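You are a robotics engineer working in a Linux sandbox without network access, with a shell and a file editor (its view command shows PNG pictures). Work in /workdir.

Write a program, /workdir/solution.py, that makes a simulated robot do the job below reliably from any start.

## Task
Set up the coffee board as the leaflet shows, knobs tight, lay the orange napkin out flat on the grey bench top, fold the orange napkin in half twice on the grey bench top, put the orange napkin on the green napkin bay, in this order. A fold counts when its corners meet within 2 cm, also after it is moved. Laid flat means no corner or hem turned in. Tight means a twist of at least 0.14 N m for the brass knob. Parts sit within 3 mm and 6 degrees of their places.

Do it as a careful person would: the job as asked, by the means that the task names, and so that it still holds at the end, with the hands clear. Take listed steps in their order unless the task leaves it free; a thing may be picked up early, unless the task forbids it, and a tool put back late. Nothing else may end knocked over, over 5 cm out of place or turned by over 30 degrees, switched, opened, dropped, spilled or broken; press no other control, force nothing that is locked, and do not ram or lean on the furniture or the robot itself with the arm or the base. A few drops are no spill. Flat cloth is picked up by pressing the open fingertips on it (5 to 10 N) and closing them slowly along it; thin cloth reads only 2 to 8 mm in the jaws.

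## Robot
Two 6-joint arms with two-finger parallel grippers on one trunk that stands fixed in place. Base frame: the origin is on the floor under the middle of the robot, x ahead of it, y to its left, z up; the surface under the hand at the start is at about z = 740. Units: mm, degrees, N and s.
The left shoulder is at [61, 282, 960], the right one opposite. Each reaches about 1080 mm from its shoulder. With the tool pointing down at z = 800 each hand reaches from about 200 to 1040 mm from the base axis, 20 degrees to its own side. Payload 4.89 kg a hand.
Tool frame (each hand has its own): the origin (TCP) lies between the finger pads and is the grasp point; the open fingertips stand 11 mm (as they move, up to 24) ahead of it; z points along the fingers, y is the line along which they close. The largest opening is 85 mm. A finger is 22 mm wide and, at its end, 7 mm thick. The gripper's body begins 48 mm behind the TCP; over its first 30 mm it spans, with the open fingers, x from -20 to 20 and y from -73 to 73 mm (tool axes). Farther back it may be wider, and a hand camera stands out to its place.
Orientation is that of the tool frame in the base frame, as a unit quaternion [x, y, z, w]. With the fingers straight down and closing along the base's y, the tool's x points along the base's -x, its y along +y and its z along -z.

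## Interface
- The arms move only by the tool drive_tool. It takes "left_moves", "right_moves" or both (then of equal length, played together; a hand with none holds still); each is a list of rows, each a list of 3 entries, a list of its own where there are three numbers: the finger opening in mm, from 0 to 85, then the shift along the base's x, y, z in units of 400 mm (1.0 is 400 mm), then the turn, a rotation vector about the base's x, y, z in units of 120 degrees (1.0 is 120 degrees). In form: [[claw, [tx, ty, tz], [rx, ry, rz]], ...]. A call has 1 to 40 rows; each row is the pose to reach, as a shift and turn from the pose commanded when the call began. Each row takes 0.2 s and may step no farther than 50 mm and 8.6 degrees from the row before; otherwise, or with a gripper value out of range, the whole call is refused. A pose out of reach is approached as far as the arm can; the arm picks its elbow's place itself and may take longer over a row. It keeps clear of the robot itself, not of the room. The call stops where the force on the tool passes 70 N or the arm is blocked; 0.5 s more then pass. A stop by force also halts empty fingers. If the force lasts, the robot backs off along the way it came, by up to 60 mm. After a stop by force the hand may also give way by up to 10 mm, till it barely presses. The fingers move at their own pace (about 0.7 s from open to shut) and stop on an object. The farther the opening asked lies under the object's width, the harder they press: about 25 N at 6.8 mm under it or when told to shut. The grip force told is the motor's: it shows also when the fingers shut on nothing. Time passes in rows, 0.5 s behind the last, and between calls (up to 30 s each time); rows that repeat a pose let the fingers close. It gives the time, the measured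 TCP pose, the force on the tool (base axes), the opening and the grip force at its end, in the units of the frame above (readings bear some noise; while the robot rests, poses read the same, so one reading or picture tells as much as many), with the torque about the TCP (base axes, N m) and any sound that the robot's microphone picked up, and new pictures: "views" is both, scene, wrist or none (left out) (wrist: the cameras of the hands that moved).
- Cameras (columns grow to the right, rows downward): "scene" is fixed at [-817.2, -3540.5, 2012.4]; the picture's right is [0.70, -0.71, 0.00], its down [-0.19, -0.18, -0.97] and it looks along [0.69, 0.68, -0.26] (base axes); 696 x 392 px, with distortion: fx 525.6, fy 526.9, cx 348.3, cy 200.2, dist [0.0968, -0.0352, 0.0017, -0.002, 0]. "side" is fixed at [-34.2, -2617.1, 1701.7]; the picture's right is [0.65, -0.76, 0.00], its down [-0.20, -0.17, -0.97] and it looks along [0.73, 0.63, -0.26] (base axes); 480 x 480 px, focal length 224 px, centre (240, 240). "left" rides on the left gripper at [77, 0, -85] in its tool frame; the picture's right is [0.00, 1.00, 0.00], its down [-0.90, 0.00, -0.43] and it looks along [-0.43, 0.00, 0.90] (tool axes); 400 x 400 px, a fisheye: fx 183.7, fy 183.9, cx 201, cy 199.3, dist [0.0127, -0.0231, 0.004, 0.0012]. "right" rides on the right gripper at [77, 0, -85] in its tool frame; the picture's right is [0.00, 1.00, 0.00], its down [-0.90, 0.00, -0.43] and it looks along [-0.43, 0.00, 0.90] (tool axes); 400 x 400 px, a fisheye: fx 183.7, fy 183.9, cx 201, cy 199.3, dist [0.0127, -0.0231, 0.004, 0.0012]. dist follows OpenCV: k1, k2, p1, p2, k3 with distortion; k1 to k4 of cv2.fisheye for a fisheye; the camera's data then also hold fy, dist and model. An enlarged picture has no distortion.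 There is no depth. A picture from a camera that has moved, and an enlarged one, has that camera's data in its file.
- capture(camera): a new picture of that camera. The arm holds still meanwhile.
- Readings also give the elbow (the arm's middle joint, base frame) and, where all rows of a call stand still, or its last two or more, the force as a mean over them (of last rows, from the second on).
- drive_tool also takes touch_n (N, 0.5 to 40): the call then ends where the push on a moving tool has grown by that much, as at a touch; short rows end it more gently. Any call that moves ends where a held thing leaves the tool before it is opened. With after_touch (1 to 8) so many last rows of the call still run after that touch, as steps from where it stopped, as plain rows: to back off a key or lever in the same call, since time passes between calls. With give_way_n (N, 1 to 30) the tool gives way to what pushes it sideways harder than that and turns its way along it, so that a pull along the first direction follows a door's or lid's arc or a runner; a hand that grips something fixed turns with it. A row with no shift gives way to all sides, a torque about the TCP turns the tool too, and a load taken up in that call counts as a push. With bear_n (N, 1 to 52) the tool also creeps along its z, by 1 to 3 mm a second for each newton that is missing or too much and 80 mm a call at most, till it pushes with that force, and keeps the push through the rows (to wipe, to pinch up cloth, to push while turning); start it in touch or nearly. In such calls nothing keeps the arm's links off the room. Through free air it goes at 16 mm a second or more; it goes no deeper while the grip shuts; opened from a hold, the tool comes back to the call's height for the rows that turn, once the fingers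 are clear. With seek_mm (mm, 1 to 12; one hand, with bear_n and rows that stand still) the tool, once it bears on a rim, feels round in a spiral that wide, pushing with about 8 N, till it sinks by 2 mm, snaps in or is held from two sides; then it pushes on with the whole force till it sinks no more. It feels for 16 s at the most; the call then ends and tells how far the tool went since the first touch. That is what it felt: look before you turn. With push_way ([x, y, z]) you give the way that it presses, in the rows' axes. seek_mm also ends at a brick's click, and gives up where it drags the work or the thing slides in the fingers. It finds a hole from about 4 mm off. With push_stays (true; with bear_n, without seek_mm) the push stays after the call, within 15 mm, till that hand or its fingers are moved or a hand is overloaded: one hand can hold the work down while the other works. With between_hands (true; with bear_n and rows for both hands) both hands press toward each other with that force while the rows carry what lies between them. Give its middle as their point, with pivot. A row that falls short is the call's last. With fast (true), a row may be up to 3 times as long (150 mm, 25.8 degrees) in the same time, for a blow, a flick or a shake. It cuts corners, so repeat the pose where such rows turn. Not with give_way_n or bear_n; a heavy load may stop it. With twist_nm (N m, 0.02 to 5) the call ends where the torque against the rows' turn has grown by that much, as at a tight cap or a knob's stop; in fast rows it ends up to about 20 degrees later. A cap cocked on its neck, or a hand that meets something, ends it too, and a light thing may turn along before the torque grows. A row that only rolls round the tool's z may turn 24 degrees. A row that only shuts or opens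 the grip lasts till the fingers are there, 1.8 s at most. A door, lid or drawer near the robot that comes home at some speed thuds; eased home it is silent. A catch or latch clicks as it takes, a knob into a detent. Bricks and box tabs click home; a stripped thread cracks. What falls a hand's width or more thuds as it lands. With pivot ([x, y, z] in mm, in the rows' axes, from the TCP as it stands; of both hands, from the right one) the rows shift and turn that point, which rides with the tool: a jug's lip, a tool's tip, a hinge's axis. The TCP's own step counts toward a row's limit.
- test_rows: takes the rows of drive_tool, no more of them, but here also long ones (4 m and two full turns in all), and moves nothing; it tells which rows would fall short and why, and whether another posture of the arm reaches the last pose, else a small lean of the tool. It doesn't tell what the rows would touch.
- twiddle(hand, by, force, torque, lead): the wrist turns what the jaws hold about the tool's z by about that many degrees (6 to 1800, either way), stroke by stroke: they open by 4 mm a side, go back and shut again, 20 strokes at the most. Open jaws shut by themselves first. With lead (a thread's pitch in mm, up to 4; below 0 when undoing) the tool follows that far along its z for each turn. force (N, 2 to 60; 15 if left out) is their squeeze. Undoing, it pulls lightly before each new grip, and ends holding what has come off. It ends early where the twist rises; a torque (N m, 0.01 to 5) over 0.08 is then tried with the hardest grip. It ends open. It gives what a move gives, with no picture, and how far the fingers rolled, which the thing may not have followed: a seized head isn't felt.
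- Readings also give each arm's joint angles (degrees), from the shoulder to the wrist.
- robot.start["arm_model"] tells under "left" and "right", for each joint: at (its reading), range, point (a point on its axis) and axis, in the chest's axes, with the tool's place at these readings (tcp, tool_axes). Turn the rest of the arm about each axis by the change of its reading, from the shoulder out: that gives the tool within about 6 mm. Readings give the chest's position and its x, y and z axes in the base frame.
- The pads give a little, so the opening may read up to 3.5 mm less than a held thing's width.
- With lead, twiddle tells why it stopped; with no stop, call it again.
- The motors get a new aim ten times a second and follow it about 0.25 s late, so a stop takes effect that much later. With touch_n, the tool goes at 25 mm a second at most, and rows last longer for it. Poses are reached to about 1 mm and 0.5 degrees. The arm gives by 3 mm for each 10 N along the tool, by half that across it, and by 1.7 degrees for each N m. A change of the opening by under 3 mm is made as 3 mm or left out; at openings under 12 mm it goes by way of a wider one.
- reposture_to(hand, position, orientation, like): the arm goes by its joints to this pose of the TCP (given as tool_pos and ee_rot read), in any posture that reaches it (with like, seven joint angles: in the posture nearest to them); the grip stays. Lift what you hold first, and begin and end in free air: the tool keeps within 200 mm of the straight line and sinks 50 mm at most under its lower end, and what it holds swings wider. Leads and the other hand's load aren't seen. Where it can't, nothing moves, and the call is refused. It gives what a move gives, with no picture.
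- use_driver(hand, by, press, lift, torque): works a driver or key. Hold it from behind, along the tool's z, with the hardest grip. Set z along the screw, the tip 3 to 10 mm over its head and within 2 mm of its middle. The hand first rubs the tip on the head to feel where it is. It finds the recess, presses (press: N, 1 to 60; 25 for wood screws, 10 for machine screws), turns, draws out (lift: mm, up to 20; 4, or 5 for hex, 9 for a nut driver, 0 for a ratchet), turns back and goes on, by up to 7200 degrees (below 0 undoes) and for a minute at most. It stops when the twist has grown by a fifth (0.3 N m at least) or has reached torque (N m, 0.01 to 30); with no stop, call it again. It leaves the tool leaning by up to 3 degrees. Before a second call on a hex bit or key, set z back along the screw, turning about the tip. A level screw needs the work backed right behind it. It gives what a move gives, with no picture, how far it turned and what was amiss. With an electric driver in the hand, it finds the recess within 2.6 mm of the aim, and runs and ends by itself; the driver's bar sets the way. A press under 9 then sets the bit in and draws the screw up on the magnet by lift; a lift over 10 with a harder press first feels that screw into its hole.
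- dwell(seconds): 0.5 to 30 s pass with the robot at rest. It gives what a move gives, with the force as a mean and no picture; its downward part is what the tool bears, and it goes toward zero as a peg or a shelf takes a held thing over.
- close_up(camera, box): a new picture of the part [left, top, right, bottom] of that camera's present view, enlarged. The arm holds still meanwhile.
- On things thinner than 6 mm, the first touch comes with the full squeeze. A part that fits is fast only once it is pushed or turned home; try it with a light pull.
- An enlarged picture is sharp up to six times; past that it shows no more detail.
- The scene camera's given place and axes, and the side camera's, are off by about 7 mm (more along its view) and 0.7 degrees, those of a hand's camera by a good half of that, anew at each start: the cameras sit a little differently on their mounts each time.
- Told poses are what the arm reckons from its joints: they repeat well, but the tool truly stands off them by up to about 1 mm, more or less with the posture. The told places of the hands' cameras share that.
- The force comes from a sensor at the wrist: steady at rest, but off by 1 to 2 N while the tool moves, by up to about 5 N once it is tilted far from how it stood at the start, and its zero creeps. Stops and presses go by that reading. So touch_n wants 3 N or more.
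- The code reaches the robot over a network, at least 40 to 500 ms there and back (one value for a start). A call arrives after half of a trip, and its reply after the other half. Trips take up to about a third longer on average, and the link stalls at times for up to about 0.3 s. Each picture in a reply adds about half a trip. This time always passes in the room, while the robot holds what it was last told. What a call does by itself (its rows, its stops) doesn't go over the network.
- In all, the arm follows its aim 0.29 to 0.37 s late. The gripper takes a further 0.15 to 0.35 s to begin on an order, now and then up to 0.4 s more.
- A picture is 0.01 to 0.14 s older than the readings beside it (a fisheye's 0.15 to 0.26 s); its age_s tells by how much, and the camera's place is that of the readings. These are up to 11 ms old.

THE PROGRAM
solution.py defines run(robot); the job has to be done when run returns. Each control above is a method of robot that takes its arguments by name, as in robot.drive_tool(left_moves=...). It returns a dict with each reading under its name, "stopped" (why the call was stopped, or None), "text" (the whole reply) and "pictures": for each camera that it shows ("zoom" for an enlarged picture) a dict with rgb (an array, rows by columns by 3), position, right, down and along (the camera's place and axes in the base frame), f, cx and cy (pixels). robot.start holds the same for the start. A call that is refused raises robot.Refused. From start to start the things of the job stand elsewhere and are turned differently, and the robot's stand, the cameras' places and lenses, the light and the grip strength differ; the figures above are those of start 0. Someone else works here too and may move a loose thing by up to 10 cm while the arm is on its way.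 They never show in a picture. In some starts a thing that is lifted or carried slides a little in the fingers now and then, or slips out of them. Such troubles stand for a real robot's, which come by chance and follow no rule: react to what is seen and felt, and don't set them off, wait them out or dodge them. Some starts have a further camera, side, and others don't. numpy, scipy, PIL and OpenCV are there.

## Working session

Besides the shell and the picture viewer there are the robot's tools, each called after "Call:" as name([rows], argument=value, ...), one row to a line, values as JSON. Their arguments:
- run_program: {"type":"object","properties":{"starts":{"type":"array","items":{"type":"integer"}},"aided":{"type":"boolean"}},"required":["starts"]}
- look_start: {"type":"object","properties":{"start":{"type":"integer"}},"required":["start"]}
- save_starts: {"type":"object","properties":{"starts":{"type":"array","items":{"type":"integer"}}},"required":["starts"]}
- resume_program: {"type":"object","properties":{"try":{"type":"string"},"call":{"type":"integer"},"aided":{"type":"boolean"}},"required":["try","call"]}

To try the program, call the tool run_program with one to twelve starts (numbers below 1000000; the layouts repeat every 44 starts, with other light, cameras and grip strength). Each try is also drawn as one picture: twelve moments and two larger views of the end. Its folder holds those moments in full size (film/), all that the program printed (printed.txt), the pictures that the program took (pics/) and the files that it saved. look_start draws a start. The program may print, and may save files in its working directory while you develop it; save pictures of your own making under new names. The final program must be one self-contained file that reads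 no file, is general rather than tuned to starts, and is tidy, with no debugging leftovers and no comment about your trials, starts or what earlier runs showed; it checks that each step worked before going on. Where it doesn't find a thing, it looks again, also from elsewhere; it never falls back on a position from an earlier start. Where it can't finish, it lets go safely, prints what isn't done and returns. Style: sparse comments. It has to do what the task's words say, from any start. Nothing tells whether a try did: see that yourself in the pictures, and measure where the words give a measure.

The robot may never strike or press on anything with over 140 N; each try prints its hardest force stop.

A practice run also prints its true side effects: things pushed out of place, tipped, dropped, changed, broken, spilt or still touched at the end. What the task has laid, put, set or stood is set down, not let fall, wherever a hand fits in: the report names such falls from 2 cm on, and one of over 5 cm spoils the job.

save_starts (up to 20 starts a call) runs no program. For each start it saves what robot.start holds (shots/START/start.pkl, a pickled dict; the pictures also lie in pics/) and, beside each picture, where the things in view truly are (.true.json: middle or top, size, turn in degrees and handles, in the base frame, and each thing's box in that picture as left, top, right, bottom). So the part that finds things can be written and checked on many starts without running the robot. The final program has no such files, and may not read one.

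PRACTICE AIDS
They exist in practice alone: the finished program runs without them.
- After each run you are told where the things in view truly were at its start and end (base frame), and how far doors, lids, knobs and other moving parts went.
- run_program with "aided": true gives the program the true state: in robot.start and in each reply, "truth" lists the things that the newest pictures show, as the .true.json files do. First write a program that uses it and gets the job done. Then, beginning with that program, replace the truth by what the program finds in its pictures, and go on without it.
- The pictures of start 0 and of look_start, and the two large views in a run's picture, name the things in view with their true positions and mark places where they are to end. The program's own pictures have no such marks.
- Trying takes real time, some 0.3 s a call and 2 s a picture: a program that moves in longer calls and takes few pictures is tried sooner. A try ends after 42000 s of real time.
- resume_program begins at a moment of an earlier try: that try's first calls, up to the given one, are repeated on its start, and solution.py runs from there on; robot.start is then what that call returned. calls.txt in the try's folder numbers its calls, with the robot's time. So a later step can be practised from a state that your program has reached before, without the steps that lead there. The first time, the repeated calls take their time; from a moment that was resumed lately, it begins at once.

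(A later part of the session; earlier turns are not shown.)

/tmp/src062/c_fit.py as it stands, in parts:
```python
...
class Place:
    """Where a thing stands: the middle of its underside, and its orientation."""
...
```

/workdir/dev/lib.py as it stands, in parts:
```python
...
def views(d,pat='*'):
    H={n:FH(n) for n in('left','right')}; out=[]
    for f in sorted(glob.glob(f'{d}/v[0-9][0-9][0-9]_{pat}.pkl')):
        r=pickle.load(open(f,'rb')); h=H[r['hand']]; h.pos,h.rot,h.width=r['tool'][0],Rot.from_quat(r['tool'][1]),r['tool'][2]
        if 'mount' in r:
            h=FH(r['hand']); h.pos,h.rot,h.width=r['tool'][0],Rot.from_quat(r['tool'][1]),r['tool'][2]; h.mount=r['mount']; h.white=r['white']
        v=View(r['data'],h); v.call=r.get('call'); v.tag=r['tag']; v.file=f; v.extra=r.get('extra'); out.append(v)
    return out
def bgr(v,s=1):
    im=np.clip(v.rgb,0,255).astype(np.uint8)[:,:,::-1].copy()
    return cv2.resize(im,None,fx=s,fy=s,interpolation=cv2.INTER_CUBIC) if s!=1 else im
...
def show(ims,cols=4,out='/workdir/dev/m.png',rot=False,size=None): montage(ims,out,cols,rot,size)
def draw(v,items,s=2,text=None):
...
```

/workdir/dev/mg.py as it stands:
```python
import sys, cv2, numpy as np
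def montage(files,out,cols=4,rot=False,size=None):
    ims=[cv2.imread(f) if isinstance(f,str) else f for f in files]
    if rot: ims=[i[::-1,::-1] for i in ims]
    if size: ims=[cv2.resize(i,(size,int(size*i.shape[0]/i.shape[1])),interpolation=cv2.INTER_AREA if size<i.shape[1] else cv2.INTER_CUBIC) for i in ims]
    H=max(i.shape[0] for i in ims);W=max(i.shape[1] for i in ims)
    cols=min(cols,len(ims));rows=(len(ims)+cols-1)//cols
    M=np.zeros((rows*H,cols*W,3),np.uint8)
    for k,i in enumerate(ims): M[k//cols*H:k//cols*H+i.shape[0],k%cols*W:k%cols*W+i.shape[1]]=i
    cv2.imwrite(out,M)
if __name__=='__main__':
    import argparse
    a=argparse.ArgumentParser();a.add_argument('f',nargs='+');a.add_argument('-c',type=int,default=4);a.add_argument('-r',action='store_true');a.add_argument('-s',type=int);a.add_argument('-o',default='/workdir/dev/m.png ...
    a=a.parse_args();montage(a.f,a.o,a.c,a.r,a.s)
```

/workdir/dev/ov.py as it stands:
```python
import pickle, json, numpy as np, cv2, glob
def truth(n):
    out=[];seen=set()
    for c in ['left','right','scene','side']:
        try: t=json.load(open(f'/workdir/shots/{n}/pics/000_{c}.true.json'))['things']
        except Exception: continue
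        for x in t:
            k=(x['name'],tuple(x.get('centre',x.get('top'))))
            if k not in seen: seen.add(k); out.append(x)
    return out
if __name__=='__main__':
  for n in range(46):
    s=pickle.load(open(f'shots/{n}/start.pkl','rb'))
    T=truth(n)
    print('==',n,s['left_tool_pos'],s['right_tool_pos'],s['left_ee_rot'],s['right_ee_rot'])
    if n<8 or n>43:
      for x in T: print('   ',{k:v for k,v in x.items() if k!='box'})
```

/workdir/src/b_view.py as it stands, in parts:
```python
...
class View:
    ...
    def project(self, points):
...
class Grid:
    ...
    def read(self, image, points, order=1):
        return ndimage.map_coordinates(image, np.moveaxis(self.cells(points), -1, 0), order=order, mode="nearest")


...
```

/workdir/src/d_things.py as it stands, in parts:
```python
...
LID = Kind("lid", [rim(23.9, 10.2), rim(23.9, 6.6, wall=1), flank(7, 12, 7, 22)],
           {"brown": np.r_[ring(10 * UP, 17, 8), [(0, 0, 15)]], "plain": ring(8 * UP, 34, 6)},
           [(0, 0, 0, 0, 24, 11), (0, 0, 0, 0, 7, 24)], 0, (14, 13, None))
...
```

```bash
cd /workdir; grep -n -A9 "route knob" runs/063_start83/log.txt | cut -c1-200 | head -24; grep -n "check knob" runs/063_start83/log.txt | head -4; echo; grep -A40 "route lid" runs/063_start88/log.txt | sed '/BOARD/q' | cut -c1-170; echo; grep -A400 " trouble" runs/063_start75/log.txt | grep -v "check\|stray" | cut -c1-260 | head -14; grep "\[6[3-7].\. *-\?.\?.\. " runs/063_start75/log.txt | cut -c1-150; sed -n '/^def edge_profiles/,$p' src/c_fit.py
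```

```text
18:   check knob [ 858.57 -236.74  740.  ] 0.0 0.76 0.8
19:   check knob [ 749.52 -138.16  740.  ] 0.0 0.67 1.0

route lid left [0. 0.] [-77.9   0. ]  [698.81 236.26 781.7 ] 0
   check lid [558.37 483.39 740.  ] 0.0 0.92 0.89
 seen lid [558.37 483.39 740.  ] moved [-0.07 -0.27  0.  ] [err [-0.6, -0.6, 0.0] yaw 28.0 truetilt 0]
 gripped lid 13.5 [0.73 0.01 0.59] [0.1 1.  0.1] 14.6
 held lid 13.5 change [-0.17 -0.76 -0.87] [-1.75 -0.31 -0.01] 0.88 [err [0.2, -0.9, -0.7] yaw 28.1 truetilt 0]
 board [ 0.01 -0.31  0.35] -0.14 0.07 0.58
 guide [-0.13  0.51  0.  ] 0.74
 held lid 13.5 change [-0.31 -0.27 -0.03] [-0.28 -0.03 -0.  ] 0.83 [err [-0.6, 0.2, 0.5] yaw 28.1 truetilt 2]
 down lid [-0.25  0.55  4.81] [-0.6 -0.2  0.7] [err [-0.6, 0.2, 0.5] yaw 28.1 truetilt 2]
 held lid 13.5 change [-0.47  0.27 -0.17] [ 1.27  0.3  -0.  ] 0.91 [err [-0.6, 0.2, 1.1] yaw 27.5 truetilt 3]
 down lid [0.03 0.34 5.44] [-0.6  1.1  0.9] [err [-0.6, 0.2, 1.1] yaw 27.5 truetilt 3]
 held lid 13.5 change [-0.08 -2.24 -1.8 ] [-6.29 -1.35  0.02] 0.76 [err [-0.5, -2.4, -0.9] yaw 28.1 truetilt 3]
 down lid [ 0.58 -2.77  3.39] [0.  0.7 1.3] [err [-0.5, -2.4, -0.9] yaw 28.1 truetilt 3]
 held lid 13.5 change [-0.19 -2.3  -3.92] [-8.01 -1.75 -0.03] 0.82 [err [-0.5, -1.2, -0.8] yaw 28.1 truetilt 6]
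 down lid [ 0.16 -0.51  0.51] [0.4 0.5 0.3] [err [-0.5, -1.2, -0.8] yaw 28.1 truetilt 6]
 in lid 0 (0, -1, 0)
 board [ 0.11 -0.4   0.22] -0.09 0.09 0.65
   check lid [697.62 236.16 782.02] -93.0 0.95 0.0
 after lid [-1.25  0.2   0.32] 0.01 [err [0.9, 1.0, 1.7] yaw 12.0 truetilt 9]
BOARD DONE 872.8 c357

 trouble a move was stopped: stopped in row 7 (left hand): the held thing left the tool; the commanded pose is now the measured one 13.2 [746.4  17.4 928.7] [{'name': 'brass knob', 'centre': [742.0, 354.0, 876.0], 'size': [22.0, 22.0, 17.0], 'yaw': -104.0, 'ti
refind knob
   poses [776. 252. 765.] [(0.56, 1, -168), (0.63, 90, -39), (0.59, 1, -5)] flipped 0.4 colour 0.75
   poses [768. 265. 751.] [(0.45, 3, -135), (0.43, 91, 76), (0.39, 1, 48)] flipped 0.37 colour 0.7
   poses [623. 228. 765.] [(0.4, 15, -128), (0.61, 89, -2), (0.33, 8, -145)] flipped 0.5 colour 1.0
   poses [599. 256. 752.] [(0.19, 2, 120), (0.3, 89, -2), (0.26, 16, -146)] flipped 0.2 colour 1.0
   poses [780. 198. 765.] [(0.37, 4, 136), (0.67, 88, -2), (0.42, 8, -100)] flipped 0.65 colour 1.0
   poses [781. 206. 751.] [(0.38, 5, -137), (0.48, 93, 88), (0.4, 7, -119)] flipped 0.37 colour 0.94
   poses [714. 192. 765.] [(0.26, 0, 158), (0.64, 61, 88), (0.27, 154, 82)] flipped 0.51 colour 1.0
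   poses [720. 204. 747.] [(0.23, 14, -152), (0.28, 80, 124), (0.22, 158, 70)] flipped 0.23 colour 0.83
   poses [608. -92. 755.] [(0.45, 19, -91), (0.72, 75, 134), (0.27, 3, 166)] flipped 0.63 colour 1.0
   poses [606. -90. 751.] [(0.32, 5, 114), (0.34, 84, -145), (0.29, 19, 20)] flipped 0.33 colour 0.78
   poses [635. 392. 765.] [(0.32, 9, -124), (0.6, 98, -92), (0.38, 8, -151)] flipped 0.5 colour 1.0
   poses [630. 393. 759.] [(0.29, 6, 111), (0.33, 87, -2), (0.29, 13, 87)] flipped 0.25 colour 1.0
def edge_profiles(view, pairs, reach):
    """Edge strength across each projected model edge, from reach (mm) before it to reach after it."""
    pixels = view.project(pairs)
    along = unit(pixels[:, 1] - pixels[:, 0])
    across, pixels = along[:, ::-1] * [1, -1], pixels[:, 0]
    scale = view.focal[0] / np.median(norm(pairs[:, 0] - view.eye))
    half = int(np.ceil(max(reach * scale, 1.5))) + 4
    steps = np.arange(-half, half + 1.0)
    line = pixels[:, None] + steps[:, None] * across[:, None]
    colours = np.mean([view.sample(line + k * along[:, None]) for k in (-2, -1, 0, 1, 2)], 0)
    slope = norm(ndimage.gaussian_filter1d(colours, 1.0, axis=1, order=1))
    strength = slope / (norm(colours).mean(1, keepdims=True) + 60)
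    return pixels, across, steps[3:-3], strength[:, 3:-3], scale


def match(view, pairs, reach):
    """For each model edge point the picture's nearest strong edge, and a weight."""
    pixels, across, steps, strength, scale = edge_profiles(view, pairs, reach)
    before, here, after = strength[:, :-2], strength[:, 1:-1], strength[:, 2:]
    merit = np.sqrt(here) * (here >= before) * (here > after) * np.exp(-0.8 * (steps[1:-1] / steps[-1]) ** 2)
    pick = np.arange(len(pairs)), merit.argmax(1)
    offset = steps[1:-1][pick[1]] + ((after - before) / np.maximum(2 * (2 * here - before - after), 1e-9))[pick]
    weight = np.clip(here[pick] / 0.02 - 0.3, 0, 1) * (merit[pick] > 0) * view.shows(pairs[:, 0])
    offset = np.where(weight > 0, offset, 0)
    return pixels + offset[:, None] * across, across, weight, np.abs(offset) < max(1.0, 0.4 * scale)


def support(model, place, view):
    """The share of the model's edges that the picture bears out."""
    pairs = place.world(outline(model, place, view))
    _, _, weight, near = match(view, pairs, 0.6)
    seen = view.shows(pairs[:, 0])
    return float((weight * near).sum() / max(seen.sum(), 0.5 * len(seen)))


def fit(model, place, views, slack, reaches=(3, 1.5, 0.8, 0.5), axes=None, mount=False):
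    """Pulls the model onto the edges in the views; slack is the doubt in x, y, z and the turns about them."""
    axes = axes or Place(place.pos)
    hand = views[0].hand
    slack = np.r_[slack, [3, 3, 3, 0.5, 0.5, 0.5] if mount else np.zeros(6)]
    free, change = np.flatnonzero(slack), np.zeros(12)

    def moved(change):
        for view in views if mount else ():
            view.mounted(change[6:])
        return axes * Place(change[:3], Rot.from_rotvec(change[3:6], degrees=True)) * axes.inverse() * place

    def misses(change):
        trial = moved(change)
        return np.concatenate([((view.project(trial.world(pairs[:, 0])) - found[0]) * found[1]).sum(1)
                               for view, pairs, found in zip(views, edges, matches)])

    change[6:] = hand.mount
    for reach in reaches:
        trial = moved(change)
        edges = [outline(model, trial, view) for view in views]
        matches = [match(view, trial.world(pairs), reach) for view, pairs in zip(views, edges)]
        sure = np.concatenate([found[2] for found in matches])
        width = np.concatenate([np.full(len(pairs), max(0.5, 0.3 * reach * view.focal[0] / norm(trial.pos - view.eye)))
                                for view, pairs in zip(views, edges)])
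        start = misses(change)
        slopes = np.column_stack([(misses(change + 0.01 * np.eye(12)[k]) - start) / 0.01 for k in free])
        step = np.zeros(len(free))
        for _ in range(6):
            weight = sure / (1 + ((start + slopes @ step) / width) ** 2) / (4 * width ** 2)
            step = -np.linalg.solve(slopes.T @ (slopes * weight[:, None]) + np.diag(slack[free] ** -2.0),
                                    slopes.T @ (weight * start) + change[free] / slack[free] ** 2)
        change[free] += step
    if mount:
        hand.mount = change[6:]
    return moved(change)
```

```bash
cd /workdir && grep -v "check\|  File\|^    " runs/063_start83/log.txt | tail -32 | cut -c1-190; grep -A12 "^def outline" src/c_fit.py; python3 - <<'E'
exec(open('/workdir/dev/lib.py').read())
ims=[]
for v in views('runs/063_start75','strays')[:2]:
    im=bgr(v); cv2.circle(im,tuple(int(x) for x in v.project([651,7,753])),14,(255,0,0),1); ims.append(im)
v=views('runs/063_start88','lid')[-1]; ims.append(draw(v,[(LID.edges,Place(v.extra[0],Rot.from_quat(v.extra[1])))],1)); 
v=views('runs/063_start88','held_lid')[-1]; ims.append(draw(v,[(LID.edges,Place(v.extra[0],Rot.from_quat(v.extra[1])))],1)); print(Place(v.extra[0],Rot.from_quat(v.extra[1])).lean)
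show(ims,4,size=380)
E
```

```text
 held post 14.0 change [1.13 0.17 0.54] [-0.06 -0.56 -0.  ] 0.9 [err [2.1, 0.2, 0.6] yaw 0.3 truetilt 1]
 board [-0.8   1.03  0.14] 0.16 0.11 0.9
 down post [0.42 0.15 0.51] [-0.7 -0.1  0.1] [err [-0.4, 0.8, 0.5] yaw -0.2 truetilt 1]
 hemmed [-2.91  2.69  0.1 ]
 in post 1 (0, 0, 0)
 board [-0.61  1.13  0.36] 0.19 0.07 0.88
 after post [ 1.7  -0.11  0.  ] 0.06 [err [0.5, 0.8, 0.0] yaw -0.3 truetilt 0]
route mug left [48.78  0.  ] [54.47  0.  ]  [756.11 333.98 748.  ] 0
   handle 262.0 0.23 0.03
 seen mug [524.78 542.82 740.  ] moved [-0.07 -0.39  0.  ] [err [0.3, 0.9, 0.0] yaw 0.2 truetilt 0]
 gripped mug 57.7 [-0.48 -0.02 -0.17] [-0.2 -0.7 -0.2] 20.6
 held mug 57.7 change [ 0.17  0.44 -0.54] [ 0.06 -0.29  0.16] 0.83 [err [0.8, 1.0, 0.3] yaw 0.4 truetilt 0]
 board [-0.54  1.2  -0.14] 0.21 0.05 0.78
 down mug [ 0.09 -0.57  0.16] [-0.6 -0.3  0.5] [err [0.5, 0.8, 0.2] yaw -0.1 truetilt 1]
 in mug 0 (0, 0, 0)
 board [-0.63  1.02  0.21] 0.15 0.08 0.81
   handle 268.0 0.18 0.03
 after mug [-0.11 -0.32  0.  ] 1.01 [err [0.2, 0.9, 0.0] yaw -1.4 truetilt 0]
route bridge left [71.83  0.  ] [89.47  0.  ]  [756.11 333.98 858.  ] 0
 seen bridge [797.36  20.48 740.  ] moved [-0.64 -0.58  0.  ] [err [0.4, 0.5, 0.0] yaw -0.2 truetilt 0]
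 gripped bridge 67.9 [ 0.24 -0.18  0.65] [-0.6 -0.2  2. ] 20.8
 held bridge 67.9 change [-0.09 -0.35 -0.47] [0.07 0.1  0.  ] 0.82 [err [0.1, 0.5, 0.0] yaw 0.2 truetilt 1]
 board [-0.47  1.03 -0.01] 0.19 0.13 0.61
 down bridge [ 0.08 -0.52  9.63] [-0.2 -0.2  0. ] [err [0.0, 0.7, 9.6] yaw 0.7 truetilt 0]
 trouble the bridge slipped out 60.5 [755.9 334.7 929.7] [{'name': 'stand bridge', 'centre': [756.0, 334.0, 863.0], 'size': [140.0, 68.0, 10.0], 'yaw': -91.0, 'tilt': 0, 'foot_top_z': [858.0
route bridge left [89.67  0.1 ] [89.47  0.  ]  [756.11 333.98 858.  ] 0
refind bridge
   stray [744. 380. 759.]
   stray [834. 368. 749.]
CRASH                                                                                                             ~~~~~^^^^^^^^^^^^^^^^^^^^^^^^^^^^^^^^^^^^^^^^^^^^^^^
ValueError: cannot convert float NaN to integer

def outline(model, place, view):
    eye = place.local(view.eye)
    return np.concatenate([edge(eye) for edge in model])


def edge_profiles(view, pairs, reach):
    """Edge strength across each projected model edge, from reach (mm) before it to reach after it."""
    pixels = view.project(pairs)
    along = unit(pixels[:, 1] - pixels[:, 0])
    across, pixels = along[:, ::-1] * [1, -1], pixels[:, 0]
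    scale = view.focal[0] / np.median(norm(pairs[:, 0] - view.eye))
    half = int(np.ceil(max(reach * scale, 1.5))) + 4
    steps = np.arange(-half, half + 1.0)
1.657477583863589
```

View /workdir/dev/m.png

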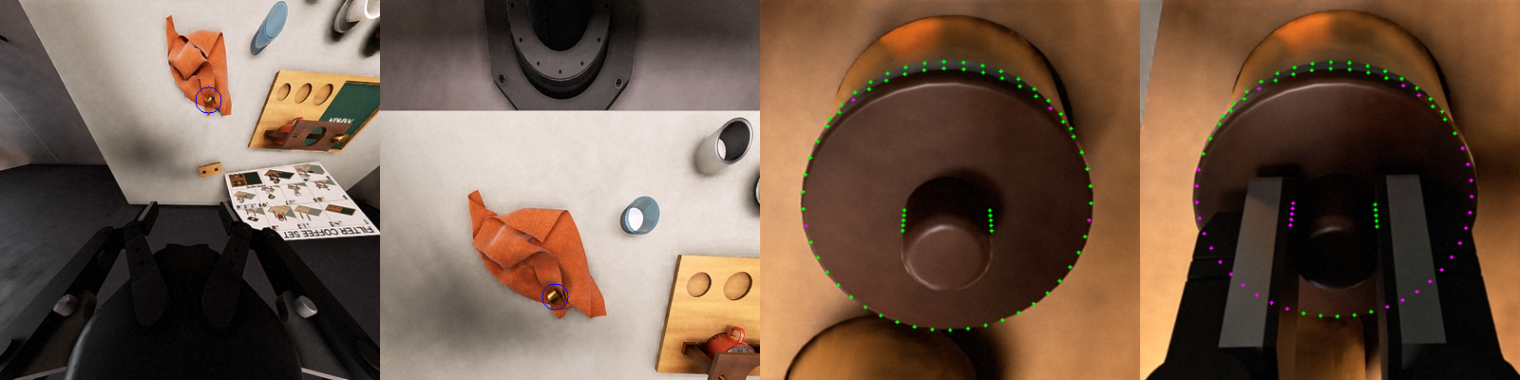

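```bash
cd /workdir && wc -l src/*.py && cat dev/mk.sh
```

```text
   221 src/a_core.py
   162 src/b_view.py
   178 src/c_fit.py
   180 src/d_things.py
   239 src/e_scene.py
   100 src/f_moves.py
   147 src/f_search.py
   448 src/g_board.py
   318 src/h_cloth.py
   382 src/i_napkin.py
    48 src/j_job.py
  2423 total
#!/bin/bash
# usage: mk.sh experiment.py  -> solution.py = src + dev helpers + experiment
cd /workdir; cat src/*.py dev/devhead.py "$@" > solution.py; python3 -c "import ast;ast.parse(open('/workdir/solution.py').read())"; date
```

```bash
cd /workdir && cat src/i_napkin.py src/j_job.py
```

```text
# ---------------------------------------------------------------- laying the napkin flat

def workplace(scene):
    """The middle of the bare bench beside the board, where both hands reach."""
    return np.array([scene.front + 165, scene.one(BOARD).place.pos[1] - 390, BENCH])


def nip(sheet, index, other, hand):
    """Point and yaw for a pinch with one finger on this tip of the outline and one as near as may be on the hem."""
    line = sheet.outline
    inward = unit(sum(unit(line[(index + by) % len(line)] - line[index]) for by in (-12, -7, 7, 12)))
    outer = line[index] + 11 * inward
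    turns = np.arange(-75, 76, 5.0)
    bearings = heading(line[other] - line[index]) + turns
    firm = np.min([sheet.depth(outer + by * way(bearings)) for by in (25, 47)], 0)
    cramped = np.maximum(84 + 23.5 * np.cos(np.radians(turns)) - norm(line[other] - line[index]) / 2, 0)
    bearing = bearings[(np.minimum(firm, 9) - np.abs(turns) / 12 - cramped / 2).argmax()]
    return outer + 23.5 * way(bearing), wrap(bearing + 90 * hand.side)


def choose_hem(sheet, tried, chance):
    """The two tips of the outline that most likely end one hem, the left one first."""
    line, (index, angles), options = sheet.outline, sheet.tips(), []
    for (a, angle_a), (b, angle_b) in itertools.permutations(zip(index, angles), 2):
        steps, chord = (b - a) % len(line), norm(line[a] - line[b])
        length = norm(np.diff(line[np.linspace(a, a + steps, 9).astype(int) % len(line)], axis=0)).sum()
        between = angles[((index - a) % len(line) > 0) & ((index - a) % len(line) < steps)]
        cost = (max(angle_a - 95, 0) + max(angle_b - 95, 0)) / 25 + np.maximum(135 - between, 0).sum() / 30
        cost += max(length - 285, 0) / 25 + max(255 - length, 0) / 60 + (length - chord) / 50
        cost += 1.5 * all(norm(tried - line[k]).min() < 55 for k in (a, b)) + max(205 - chord, 0) / 12
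        cost += np.interp(sheet.share, (0.4, 0.8), (0.2, 4)) * (abs(line[a, 1] - line[b, 1]) < 0.43 * chord)
        options.append((cost + chance.uniform(0, 0.4), *sorted((a, b), key=lambda k: -line[k, 1])))
    if not options:
        raise Trouble("the napkin shows no corners")
    log('  hem', [(round(float(c), 1), line[a, :2].astype(int).tolist(), line[b, :2].astype(int).tolist()) for c, a, b in sorted(options)[:2]])  #dev
    return min(options)[1:]


def roomy(scene, pins, opening):
    """Whether both hands can stand upright on these points together."""
    poses = {hand: (fingertips(point, 4), (yaw, 0)) for hand, (point, yaw) in pins.items()}
    return hands_apart(poses, opening) > 0 and all(
        hand.reaches(pos + 60 * UP, turn) and pos[0] > scene.front + 14 and scene.crowding(body(hand, pos, turn, opening)) < 0.3
        for hand, (pos, turn) in poses.items())


def farthest(scene, ys, height):
    """How far ahead both hands can hold the napkin at this height."""
    x = scene.front + 295
    while not all(hand.reaches(fingertips((x, y), height), (0, 0)) for hand, y in zip(scene.bot.hands, ys)) and x > 600:
        x -= 5
    return x


def lay_out(scene, sheet, tried, chance):
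    """Lifts the napkin by two of its tips, draws it tight and lays it down trailing; tells where the tips now lie."""
    bot, front = scene.bot, scene.front
    ends = choose_hem(sheet, tried, chance)
    nips = {hand: nip(sheet, end, other, hand) for hand, end, other in zip(bot.hands, ends, ends[::-1])}
    left, right = sheet.outline[list(ends)]
    facing = heading(left - right) - 90
    ahead = (sheet.middle - left) @ way(facing) > 0
    sketch(scene, sheet, 'round', [point for point, _ in nips.values()])  #dev
    if abs(facing) > 65 or not roomy(scene, nips, 40):
        goal = workplace(scene)
        squared = {hand: (goal + spin(-facing).apply(point - sheet.middle), yaw - facing) for hand, (point, yaw) in nips.items()}
        if norm(goal - sheet.middle) < 120 and not roomy(scene, squared, 44):
            hand = bot.hands[sheet.angles(24)[list(ends)].argmin()]
            pinch(scene, {hand: nips[hand]}, 40)
            put_down(scene)
            return np.zeros((1, 3))
        slide(scene, sheet, sheet.middle, goal, -facing)
        return goal + spin(-facing).apply(tried - sheet.middle)
    pinch(scene, nips, 40)
    for hand in [hand for hand in bot.hands if not has_cloth(hand)]:
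        point, yaw = nips[hand]
        point = point + 8 * unit(sheet.middle - point)
        if hands_apart({hand: (fingertips(point), (yaw, 0)), hand.other: (hand.other.pos, hand.other.turn)}, 28) > 0:
            pinch(scene, {hand: (point, yaw)}, 56)
    check_cloth(bot.hands)
    held(scene, 'pinched')  #dev
    middle, left_y = (bot.left.pos + bot.right.pos) / 2, workplace(scene)[1] + 100
    apart = norm((bot.left.pos - bot.right.pos)[:2])
    y = left_y - max(apart / 2, 130)
    carry(bot, [(min(middle[0], front + 200), min(middle[1], y), 150), (front + 150, y, 310)])
    apart += tauten(bot, 360 - apart)
    check_cloth(bot.hands)
    y, ys = left_y - apart / 2, (left_y, left_y - apart)
    if ahead:
        x = farthest(scene, ys, 255)
        carry(bot, [(x - 30, y, 300), (x, y, 255), (x, y, 255), (front + 40, y, 3)], step=25)
    else:
        x = farthest(scene, ys, 3)
        carry(bot, [(front - 40, y, 310), (front - 40, y, 130), (front + 50, y, 50), (x - 50, y, 20), (x, y, 3)], step=30)
    held(scene, 'laid')  #dev
    claws = [0] * 3 + [12] * 2 + list(range(16, 41, 4)) + [40] * 2
    bear({hand: [(claw, way(hand.turn[0] + 90 * hand.side) * claw / 2, 0) for claw in claws] for hand in bot.hands}, 4)
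    lift_off(bot.hands)
    scene.napkin = at((workplace(scene)[0], y), BENCH)
    return np.array([at(hand.pos + [0, 15 * hand.side, 0], BENCH) for hand in bot.hands])


def span(ends):
    return norm((ends[0] - ends[1])[:2])


def stretch(scene, sheet, ends, length, turn=False):
    """Draws two corners apart, which takes out ripples and skew; if asked, then turns the napkin clockwise by a quarter."""
    ends = np.array([at(end, BENCH) for end in ends])
    middle, points = ends.mean(0), ends + 22 * unit(sheet.middle - ends)
    gain = unit(ends - ends[::-1]) * np.clip((length - span(ends)) / 2, 4, 28)
    goal = workplace(scene) - [0, 35, 0]
    angle, shift = (-90 - sheet.place.yaw, goal - middle) if turn else (0.0, np.zeros(3))
    steps = [(s, 0.0) for s in ramp(norm(gain[0]) / 4)[:-2]] + [(1.0, s) for s in ramp(24)[3:] if turn or s == 1]
    paths = [[middle + s * shift + spin(s * angle).apply(point + drawn * own - middle) for drawn, s in steps]
             for point, own in zip(points, gain)]
    turns = [s * angle for _, s in steps]
    if abs(sheet.place.yaw) < 25 and all(roomy(scene, {hand: (path[k], turns[k] - angle / 2) for hand, path in zip(scene.bot.hands, paths)}, 16)
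                                         for k in range(0, len(steps), 2)):
        pull(scene, paths, turns)
        scene.napkin = middle + shift
        return True
    slide(scene, sheet, sheet.middle, goal, -sheet.place.yaw)
    return False


def look_on_bench(scene, reach=240):
    """Looks at the napkin, after drawing it back if it hangs over the bench's edge."""
    for _ in range(4):
        sheet = look(scene, reach)
        if not sheet.overhangs:
            break
        slide(scene, sheet, sheet.middle, sheet.middle + [65, 0, 0])
    return sheet


def faults(sheet, corners):
    """By how many mm the hems and corners, and the diagonals, fall short of a flat napkin's."""
    sides, diagonals = norm((corners - np.roll(corners, 1, 0))[:, :2]), norm((corners[:2] - corners[2:])[:, :2])
    log('   est', sides.round(), diagonals.round(), sheet.chamfers().round())  #dev
    return max(260 - sides.min(), sheet.chamfers().max() - 7.5, 200 * (0.95 - sheet.share)), 368 - diagonals.min()


def flatten(scene):
    """Lays the napkin out until it shows four corners, then stretches it and wipes out one hem after another."""
    tried, chance = np.zeros((1, 3)), np.random.default_rng(int(scene.bot.now["time"]))
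    touches, stalls, turned, drawn = 0, 0, False, False
    for attempt in range(70):
        try:
            sheet = look_on_bench(scene)
            side, angle = sheet.squareness()
            sketch(scene, sheet, 'look')  #dev
            if sheet.share > 0.68 and side > 190 and angle < 150:
                corners = sheet.corners()
                tucked, skewed = np.array(faults(sheet, corners)) > max(attempt - 32, 0) / 4
                if not tucked and not skewed:
                    return
                if touches < 14 and (touches or sheet.share > 0.84 or stalls > 1):
                    hem = min([0, 3], [1, 2], key=lambda pair: span(corners[pair]))
                    if touches and not drawn and span(corners[hem]) < 258 and sheet.chamfers()[hem].max() < 7.5:
                        stretch(scene, sheet, corners[hem], SIDE + 8)
                        drawn = True
                    elif turned and tucked and abs(sheet.place.yaw) < 15:
                        wipe_hem(scene, sheet)
                        turned = False
                    elif tucked and touches:
                        turned, drawn = stretch(scene, sheet, corners[::2], SIDE * 2 ** 0.5, True), False
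                    else:
                        stretch(scene, sheet, min(corners[::2], corners[1::2], key=span), SIDE * 2 ** 0.5)
                    touches, tried = touches + 1, np.zeros((1, 3))
                    continue
                stalls += 1
            touches, turned, drawn, tried = 0, False, False, lay_out(scene, sheet, tried, chance)
        except Trouble as trouble:
            log(' trouble', trouble)  #dev
            put_down(scene)
    raise Lost("the napkin would not lie flat")


def put_down(scene):
    """Lays whatever of the napkin one hand still holds out lengthwise, and gets the hands clear."""
    holding = [hand for hand in scene.bot.hands if has_cloth(hand)][-1:]
    for hand in [hand for hand in scene.bot.hands if hand not in holding]:
        hand.go((None, None, max(hand.claw, 30)), (None,), (None,), (None,))
        below = hand.pos[0] < scene.front + 20 and hand.pos[2] < BENCH + 60
        back = hand.pos + ([-15, 60 * hand.side, 0] if below else [0, 25 * hand.side, 0] - hand.rot.apply(50 * UP))
        hand.go((back,), (at(back, max(back[2], 900)),), (at(back, max(back[2], 960)), (0, 0, 0)), step=25)
    for hand in holding:
        scene.napkin = workplace(scene)
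        hand.go((at(hand.pos, max(hand.pos[2], 900)), (0, 0, 0)))
        hand.go((within_reach(hand, fingertips(hand.pos, 400), (0, 0)),))
        park(scene, hand.other)
        hand.go(*[(within_reach(hand, fingertips(scene.napkin + [x, y * hand.side, 0], height), (0, 0)),)
                  for x, y, height in ((-115, -150, 400), (-115, -150, 345), (110, 100, 12))],
                (None, None, 30), (None,), (None,), (None,), step=35)
        hand.go((hand.pos + 100 * UP,), step=20)


# ---------------------------------------------------------------- folding and stowing it

def folding_line(scene):
    """The y at which the napkin can be folded without the left arm coming near the coffee things."""
    left, board = scene.bot.left, scene.one(BOARD).place.pos[1]
    for y in np.arange(board - 480, board - 601, -10):
        pos, turn, _ = sidelong(left, (scene.front + 185, y + 110), 17, 1)
        if min(arm_room(scene, left, pos - frame(*turn).apply(back * UP), turn) for back in (0, 50)) > 8:
            break
    return y


def has_folds(sheet, count):
    """Whether the outline is that of a napkin neatly folded so many times."""
    sizes = np.sort(sheet.size) - [(SIDE, SIDE), (SIDE / 2, SIDE), (SIDE / 2, SIDE / 2)][count]
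    return (np.abs(sizes) < 18).all() and sheet.share * SIDE ** 2 > 0.84 * sheet.size.prod()


def offer(scene, sheet, folds, hems, y):
    """Turns the loose corners the given way and slides the near ones over the bench's edge; tells where all four lie."""
    for attempt in range(5):
        scene.hems = hems + sheet.place.yaw + 90 * round((scene.hems - hems - sheet.place.yaw) / 90) if folds else sheet.place.yaw
        turn = wrap(hems - scene.hems)
        depth = sheet.size[round((turn + sheet.place.yaw) / 90) % 2]
        goal = at((scene.front + 28 + depth / 2, y), BENCH)
        if abs(turn) < 3 + attempt and (np.abs(goal - sheet.place.pos) < (30, 15, 1)).all():
            break
        slide(scene, sheet, sheet.place.pos, goal, turn)
        sheet = look_on_bench(scene, (240, 200, 160)[folds])
        sketch(scene, sheet, 'lined')  #dev
        if not has_folds(sheet, folds):
            raise Trouble("the napkin lost its shape on the way")
    corners = sheet.corners()
    shift = [scene.front - 18 - corners[[0] if folds == 2 else [0, 3], 0].mean(), 0, 0]
    slide(scene, sheet, sheet.place.pos, sheet.place.pos + shift, -np.clip(sheet.place.yaw, -4, 4))
    corners = sheet.place.pos + shift + spin(-np.clip(sheet.place.yaw, -4, 4)).apply(corners - sheet.place.pos)
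    judge(scene, 'edge', corners)  #dev
    return corners


def far_corners(scene, expected):
    """Where the far corners lie, as seen by the hands that hold the near ones."""
    area = np.concatenate([ring(corner, 70, 8) for corner in expected])
    sheet = Sheet(scene, [close_up(hand, area) for hand in scene.bot.hands], expected.mean(0), 230)
    corners = np.array([sheet.corner(guess, outward) for guess, outward in zip(expected, unit(QUARTERS[1:3]))])
    sketch(scene, sheet, 'far', corners)  #dev
    judge(scene, 'expected', expected)  #dev
    judge(scene, 'far', corners)  #dev
    return corners


def fold(scene, sheet, folds):
    """Takes the near corners by their faces and turns them over onto the far ones."""
    hands = scene.bot.hands
    corners = offer(scene, sheet, folds, 90 * folds, folding_line(scene) + 64 * folds)
    near, far = corners[[0, 3]], corners[[1, 2]]
    tips = np.array(list(scoop(scene, dict(zip(hands, near)), 26 - 2 * folds).values()))
    held(scene, 'scooped')  #dev
    beyond = (near - tips) * [-1, 1, 0] + [folds, 0, 0]
    tips[:, 1] -= np.array([0.5, -0.5]) * (3 + 8 * folds)  # a taut hem would spring aside when it is let go

    def swing(spots, stops, step=25):
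        move({hand: [sidelong(hand, spot + [x, 0, 0], height, flip) for x, height, flip in stops] + [(None,)]
              for hand, spot in zip(hands, spots)}, step=step)
        check_cloth(hands)

    def landing(far):
        spots = far - beyond
        spots[:, 1] -= np.array([0.5, -0.5]) * max((spots - tips)[0, 1] - (spots - tips)[1, 1], 0)
        return spots * [1, 1, 0]

    swing(tips, [(0, 40, 0.08), (2, 90, 0.25), (2, 130, 0.44)])
    far = np.array([at(corner, BENCH) for corner in far]) - [58 + 18 * folds, 0, 0]
    swing(landing(far), [(-95, 118, 0.61), (-65, 100, 0.72)], 16)
    far = far_corners(scene, far)
    spots = landing(far)
    swing(spots, [(-45, 82, 0.78), (-12, 40, 0.94), (-3, 24, 1), (0, 17, 1)], 16)
    held(scene, 'placed')  #dev
    for hand, spot in zip(hands, spots):
        slip_out(hand, sidelong(hand, spot, 17, 1, 18))
        held(scene, 'out')  #dev
    stand_up(hands)
    scene.napkin, scene.hems = at(far.mean(0) - [65, 0, 0], BENCH), 45.0 * folds
    held(scene, 'free')  #dev


def hanging(point, rise, reach=168.0):
    """The stop that holds the folded napkin's diagonal at this rise over the point that its closed corner lies on."""
    diagonal = way(-45)
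    rot = Rot.from_rotvec(np.cross(UP, diagonal) * np.interp(rise, (5, 90), (45, 88)), degrees=True) * frame(-76, 90, -90)
    fingers = rot.apply(UP)
    turn = (heading(fingers), np.degrees(np.arccos(-fingers[2])))
    roll = heading((frame(*turn).inv() * rot).apply([1, 0, 0]))
    pad = point + reach * (UP * np.sin(np.radians(rise)) - diagonal * np.cos(np.radians(rise))) + 14 * way(-135)
    return pad - tip(0) * fingers, (*turn, wrap(roll + 90) - 90)


def stow(scene, sheet):
    """Carries the folded napkin by its four loose corners and lays it in the bay."""
    hand, board = scene.bot.left, scene.one(BOARD)
    recheck_board(scene, hand)
    corners = offer(scene, sheet, 2, 135, workplace(scene)[1])
    length = norm((corners[0] - corners[2])[:2])
    scoop(scene, {hand: corners[0]}, 28)
    held(scene, 'scooped')  #dev
    start, reach = at(corners[0] + length * way(-45), BENCH), length - 24
    end = board.place.world(BAY) + length / 2 * way(-45) + [13, -15, 0]
    over = at((scene.front + 70, end[1]), BENCH + 90)
    move({hand: [hanging(start, rise, reach) for rise in (10, 25, 45, 65, 80)] + [hanging(start + 80 * UP, 80, reach)]}, step=22)
    check_cloth([hand])
    held(scene, 'hanging')  #dev
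    move({hand: [hanging(point, 80, reach) for point in (over, end + 80 * UP, end + 20 * UP)] + [(None,)] * 3}, step=35)
    check_cloth([hand])
    move({hand: [hanging(end + drag * way(-45), rise, reach) for rise, drag in ((72, 12), (55, 12), (38, 9), (20, 5), (5, 0))]
          + [(None,)]}, step=14)
    held(scene, 'placed')  #dev
    slip_out(hand, (hand.pos + 7 * UP, None, 20))
    stand_up([hand])
    held(scene, 'free')  #dev


def look_in_bay(scene):
    hand, board = scene.bot.left, scene.one(BOARD)
    look_over(scene, hand, board.place.world(BAY), z=1000)
    sheet = Sheet(scene, [close_up(hand, ring(board.place.world(BAY), 135))], board.place.world(BAY), 140, board)
    sketch(scene, sheet, 'bay')  #dev
    log('  bay', board.place.local(sheet.place.pos) - BAY, sheet.overhangs)  #dev
    return sheet


def press_corners(scene, sheet):
    """Presses the loose corners down, which curl up where the pads held them."""
    hand, outward = scene.bot.left, way(135 + sheet.place.yaw)
    touch_down(scene, {hand: (sheet.outline[(sheet.outline @ outward).argmax()] - 22 * outward, -45)}, 16, level=12)
    bear({hand: [(16, np.zeros(3), 0)] * 4}, 5)
    lift_off([hand])
    held(scene, 'pressed')  #dev


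def lies_in_bay(scene, sheet):
    return has_folds(sheet, 2) and sheet.size.max() < 151 and norm((scene.one(BOARD).place.local(sheet.place.pos) - BAY)[:2]) < 22


def fetch_back(scene, sheet):
    """Takes a napkin that lies badly in the bay back to the bench."""
    hand, bay = scene.bot.left, scene.one(BOARD).place.world(BAY)
    spots = sheet.grid.points(BENCH)[sheet.mask]
    spot = spots[(np.minimum(sheet.depth(spots), 32) - norm(spots - bay - [0, 30, 0]) / 4).argmax()]
    pinch(scene, {hand: (spot, 0)}, 56, 16)
    put_down(scene)


def fold_and_stow(scene):
    """Each step begins with a look; a napkin that has lost its shape is laid flat anew."""
    scene.napkin, folds = scene.cloth.mean(0) if len(scene.cloth) else workplace(scene), None
    for _ in range(18):
        try:
            if folds == 3:
                folds, sheet = None, look_in_bay(scene)
                if lies_in_bay(scene, sheet):
                    press_corners(scene, sheet)
                    sheet = look_in_bay(scene)
                corner_views(scene, sheet)  #dev
                if lies_in_bay(scene, sheet):
                    return
                fetch_back(scene, sheet)
            if folds is None:
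                flatten(scene)
                log('FLAT', scene.bot.now['time'])  #dev
                folds = 0
            sheet = look_on_bench(scene, (240, 200, 160)[folds])
            sketch(scene, sheet, f'folds {folds}')  #dev
            if not has_folds(sheet, folds):
                folds = None
                continue
            if folds == 2:
                stow(scene, sheet)
            else:
                fold(scene, sheet, folds)
            folds += 1
        except Trouble as trouble:
            log(' trouble', trouble)  #dev
            put_down(scene)
    raise Lost("the napkin could not be folded neatly")
# ---------------------------------------------------------------- the whole job

def clear_bench(scene):
    """Sets the post holder aside if it stands where the napkin is to lie."""
    holder, line = scene.one(HOLDER), scene.front + 350
    follow_holder(scene)
    scene.note_cloth(picture(scene.bot.right))
    depth = np.ptp(holder.place.world(HOLDER.shell)[:, 0]) / 2
    if holder.place.pos[0] - depth < line:
        spots = [at((line + depth + 10, holder.place.pos[1] - by), BENCH) for by in range(0, 250, 50)]
        relocate(scene, holder, [Place(spot, holder.place.yaw) for spot in spots if scene.room_for(holder, spot, holder.place.yaw) > 15])


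def let_go(scene):
    """Lowers whatever a hand still holds until it bears, opens the hand and takes it up."""
    for hand in scene.bot.hands:
        if hand.claw <= hand.width - 0.7 and hand.pos[2] < 1150:
            hand.go((at(hand.pos, BENCH + 30),), step=5, touch_n=5)
        hand.grip(min(hand.width + 16, 85))
        hand.go((at(hand.pos, max(hand.pos[2], 1000)),), (None, (0, 0), 85), step=20)


def run(robot):
    scene = Scene(Bot(robot))
    undone = ["setting up the coffee board", "laying the napkin flat, folding it and putting it on its bay"]
    try:
        survey(scene)
        set_up_board(scene)
        board_done(scene)  #dev
        undone.pop(0)
        clear_bench(scene)
        fold_and_stow(scene)
        log('NAPKIN DONE', scene.bot.now['time'])  #dev
        undone.pop(0)
    except (Trouble, Lost) as reason:
        log('TROUBLE', repr(reason))  #dev
        print(f"Not done: {'; '.join(undone)} ({reason}).")
        let_go(scene)
    try:
        scene.cloth = np.zeros((0, 3))
        for holder in [holder for holder in scene.all(HOLDER) if holder.home is not None]:
            relocate(scene, holder, [holder.home])
        for hand in scene.bot.hands:
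            park(scene, hand)
    except (Trouble, Lost) as reason:
        log('TROUBLE', repr(reason))  #dev
        print(f"Not done: tidying up ({reason}).")
        let_go(scene)
```

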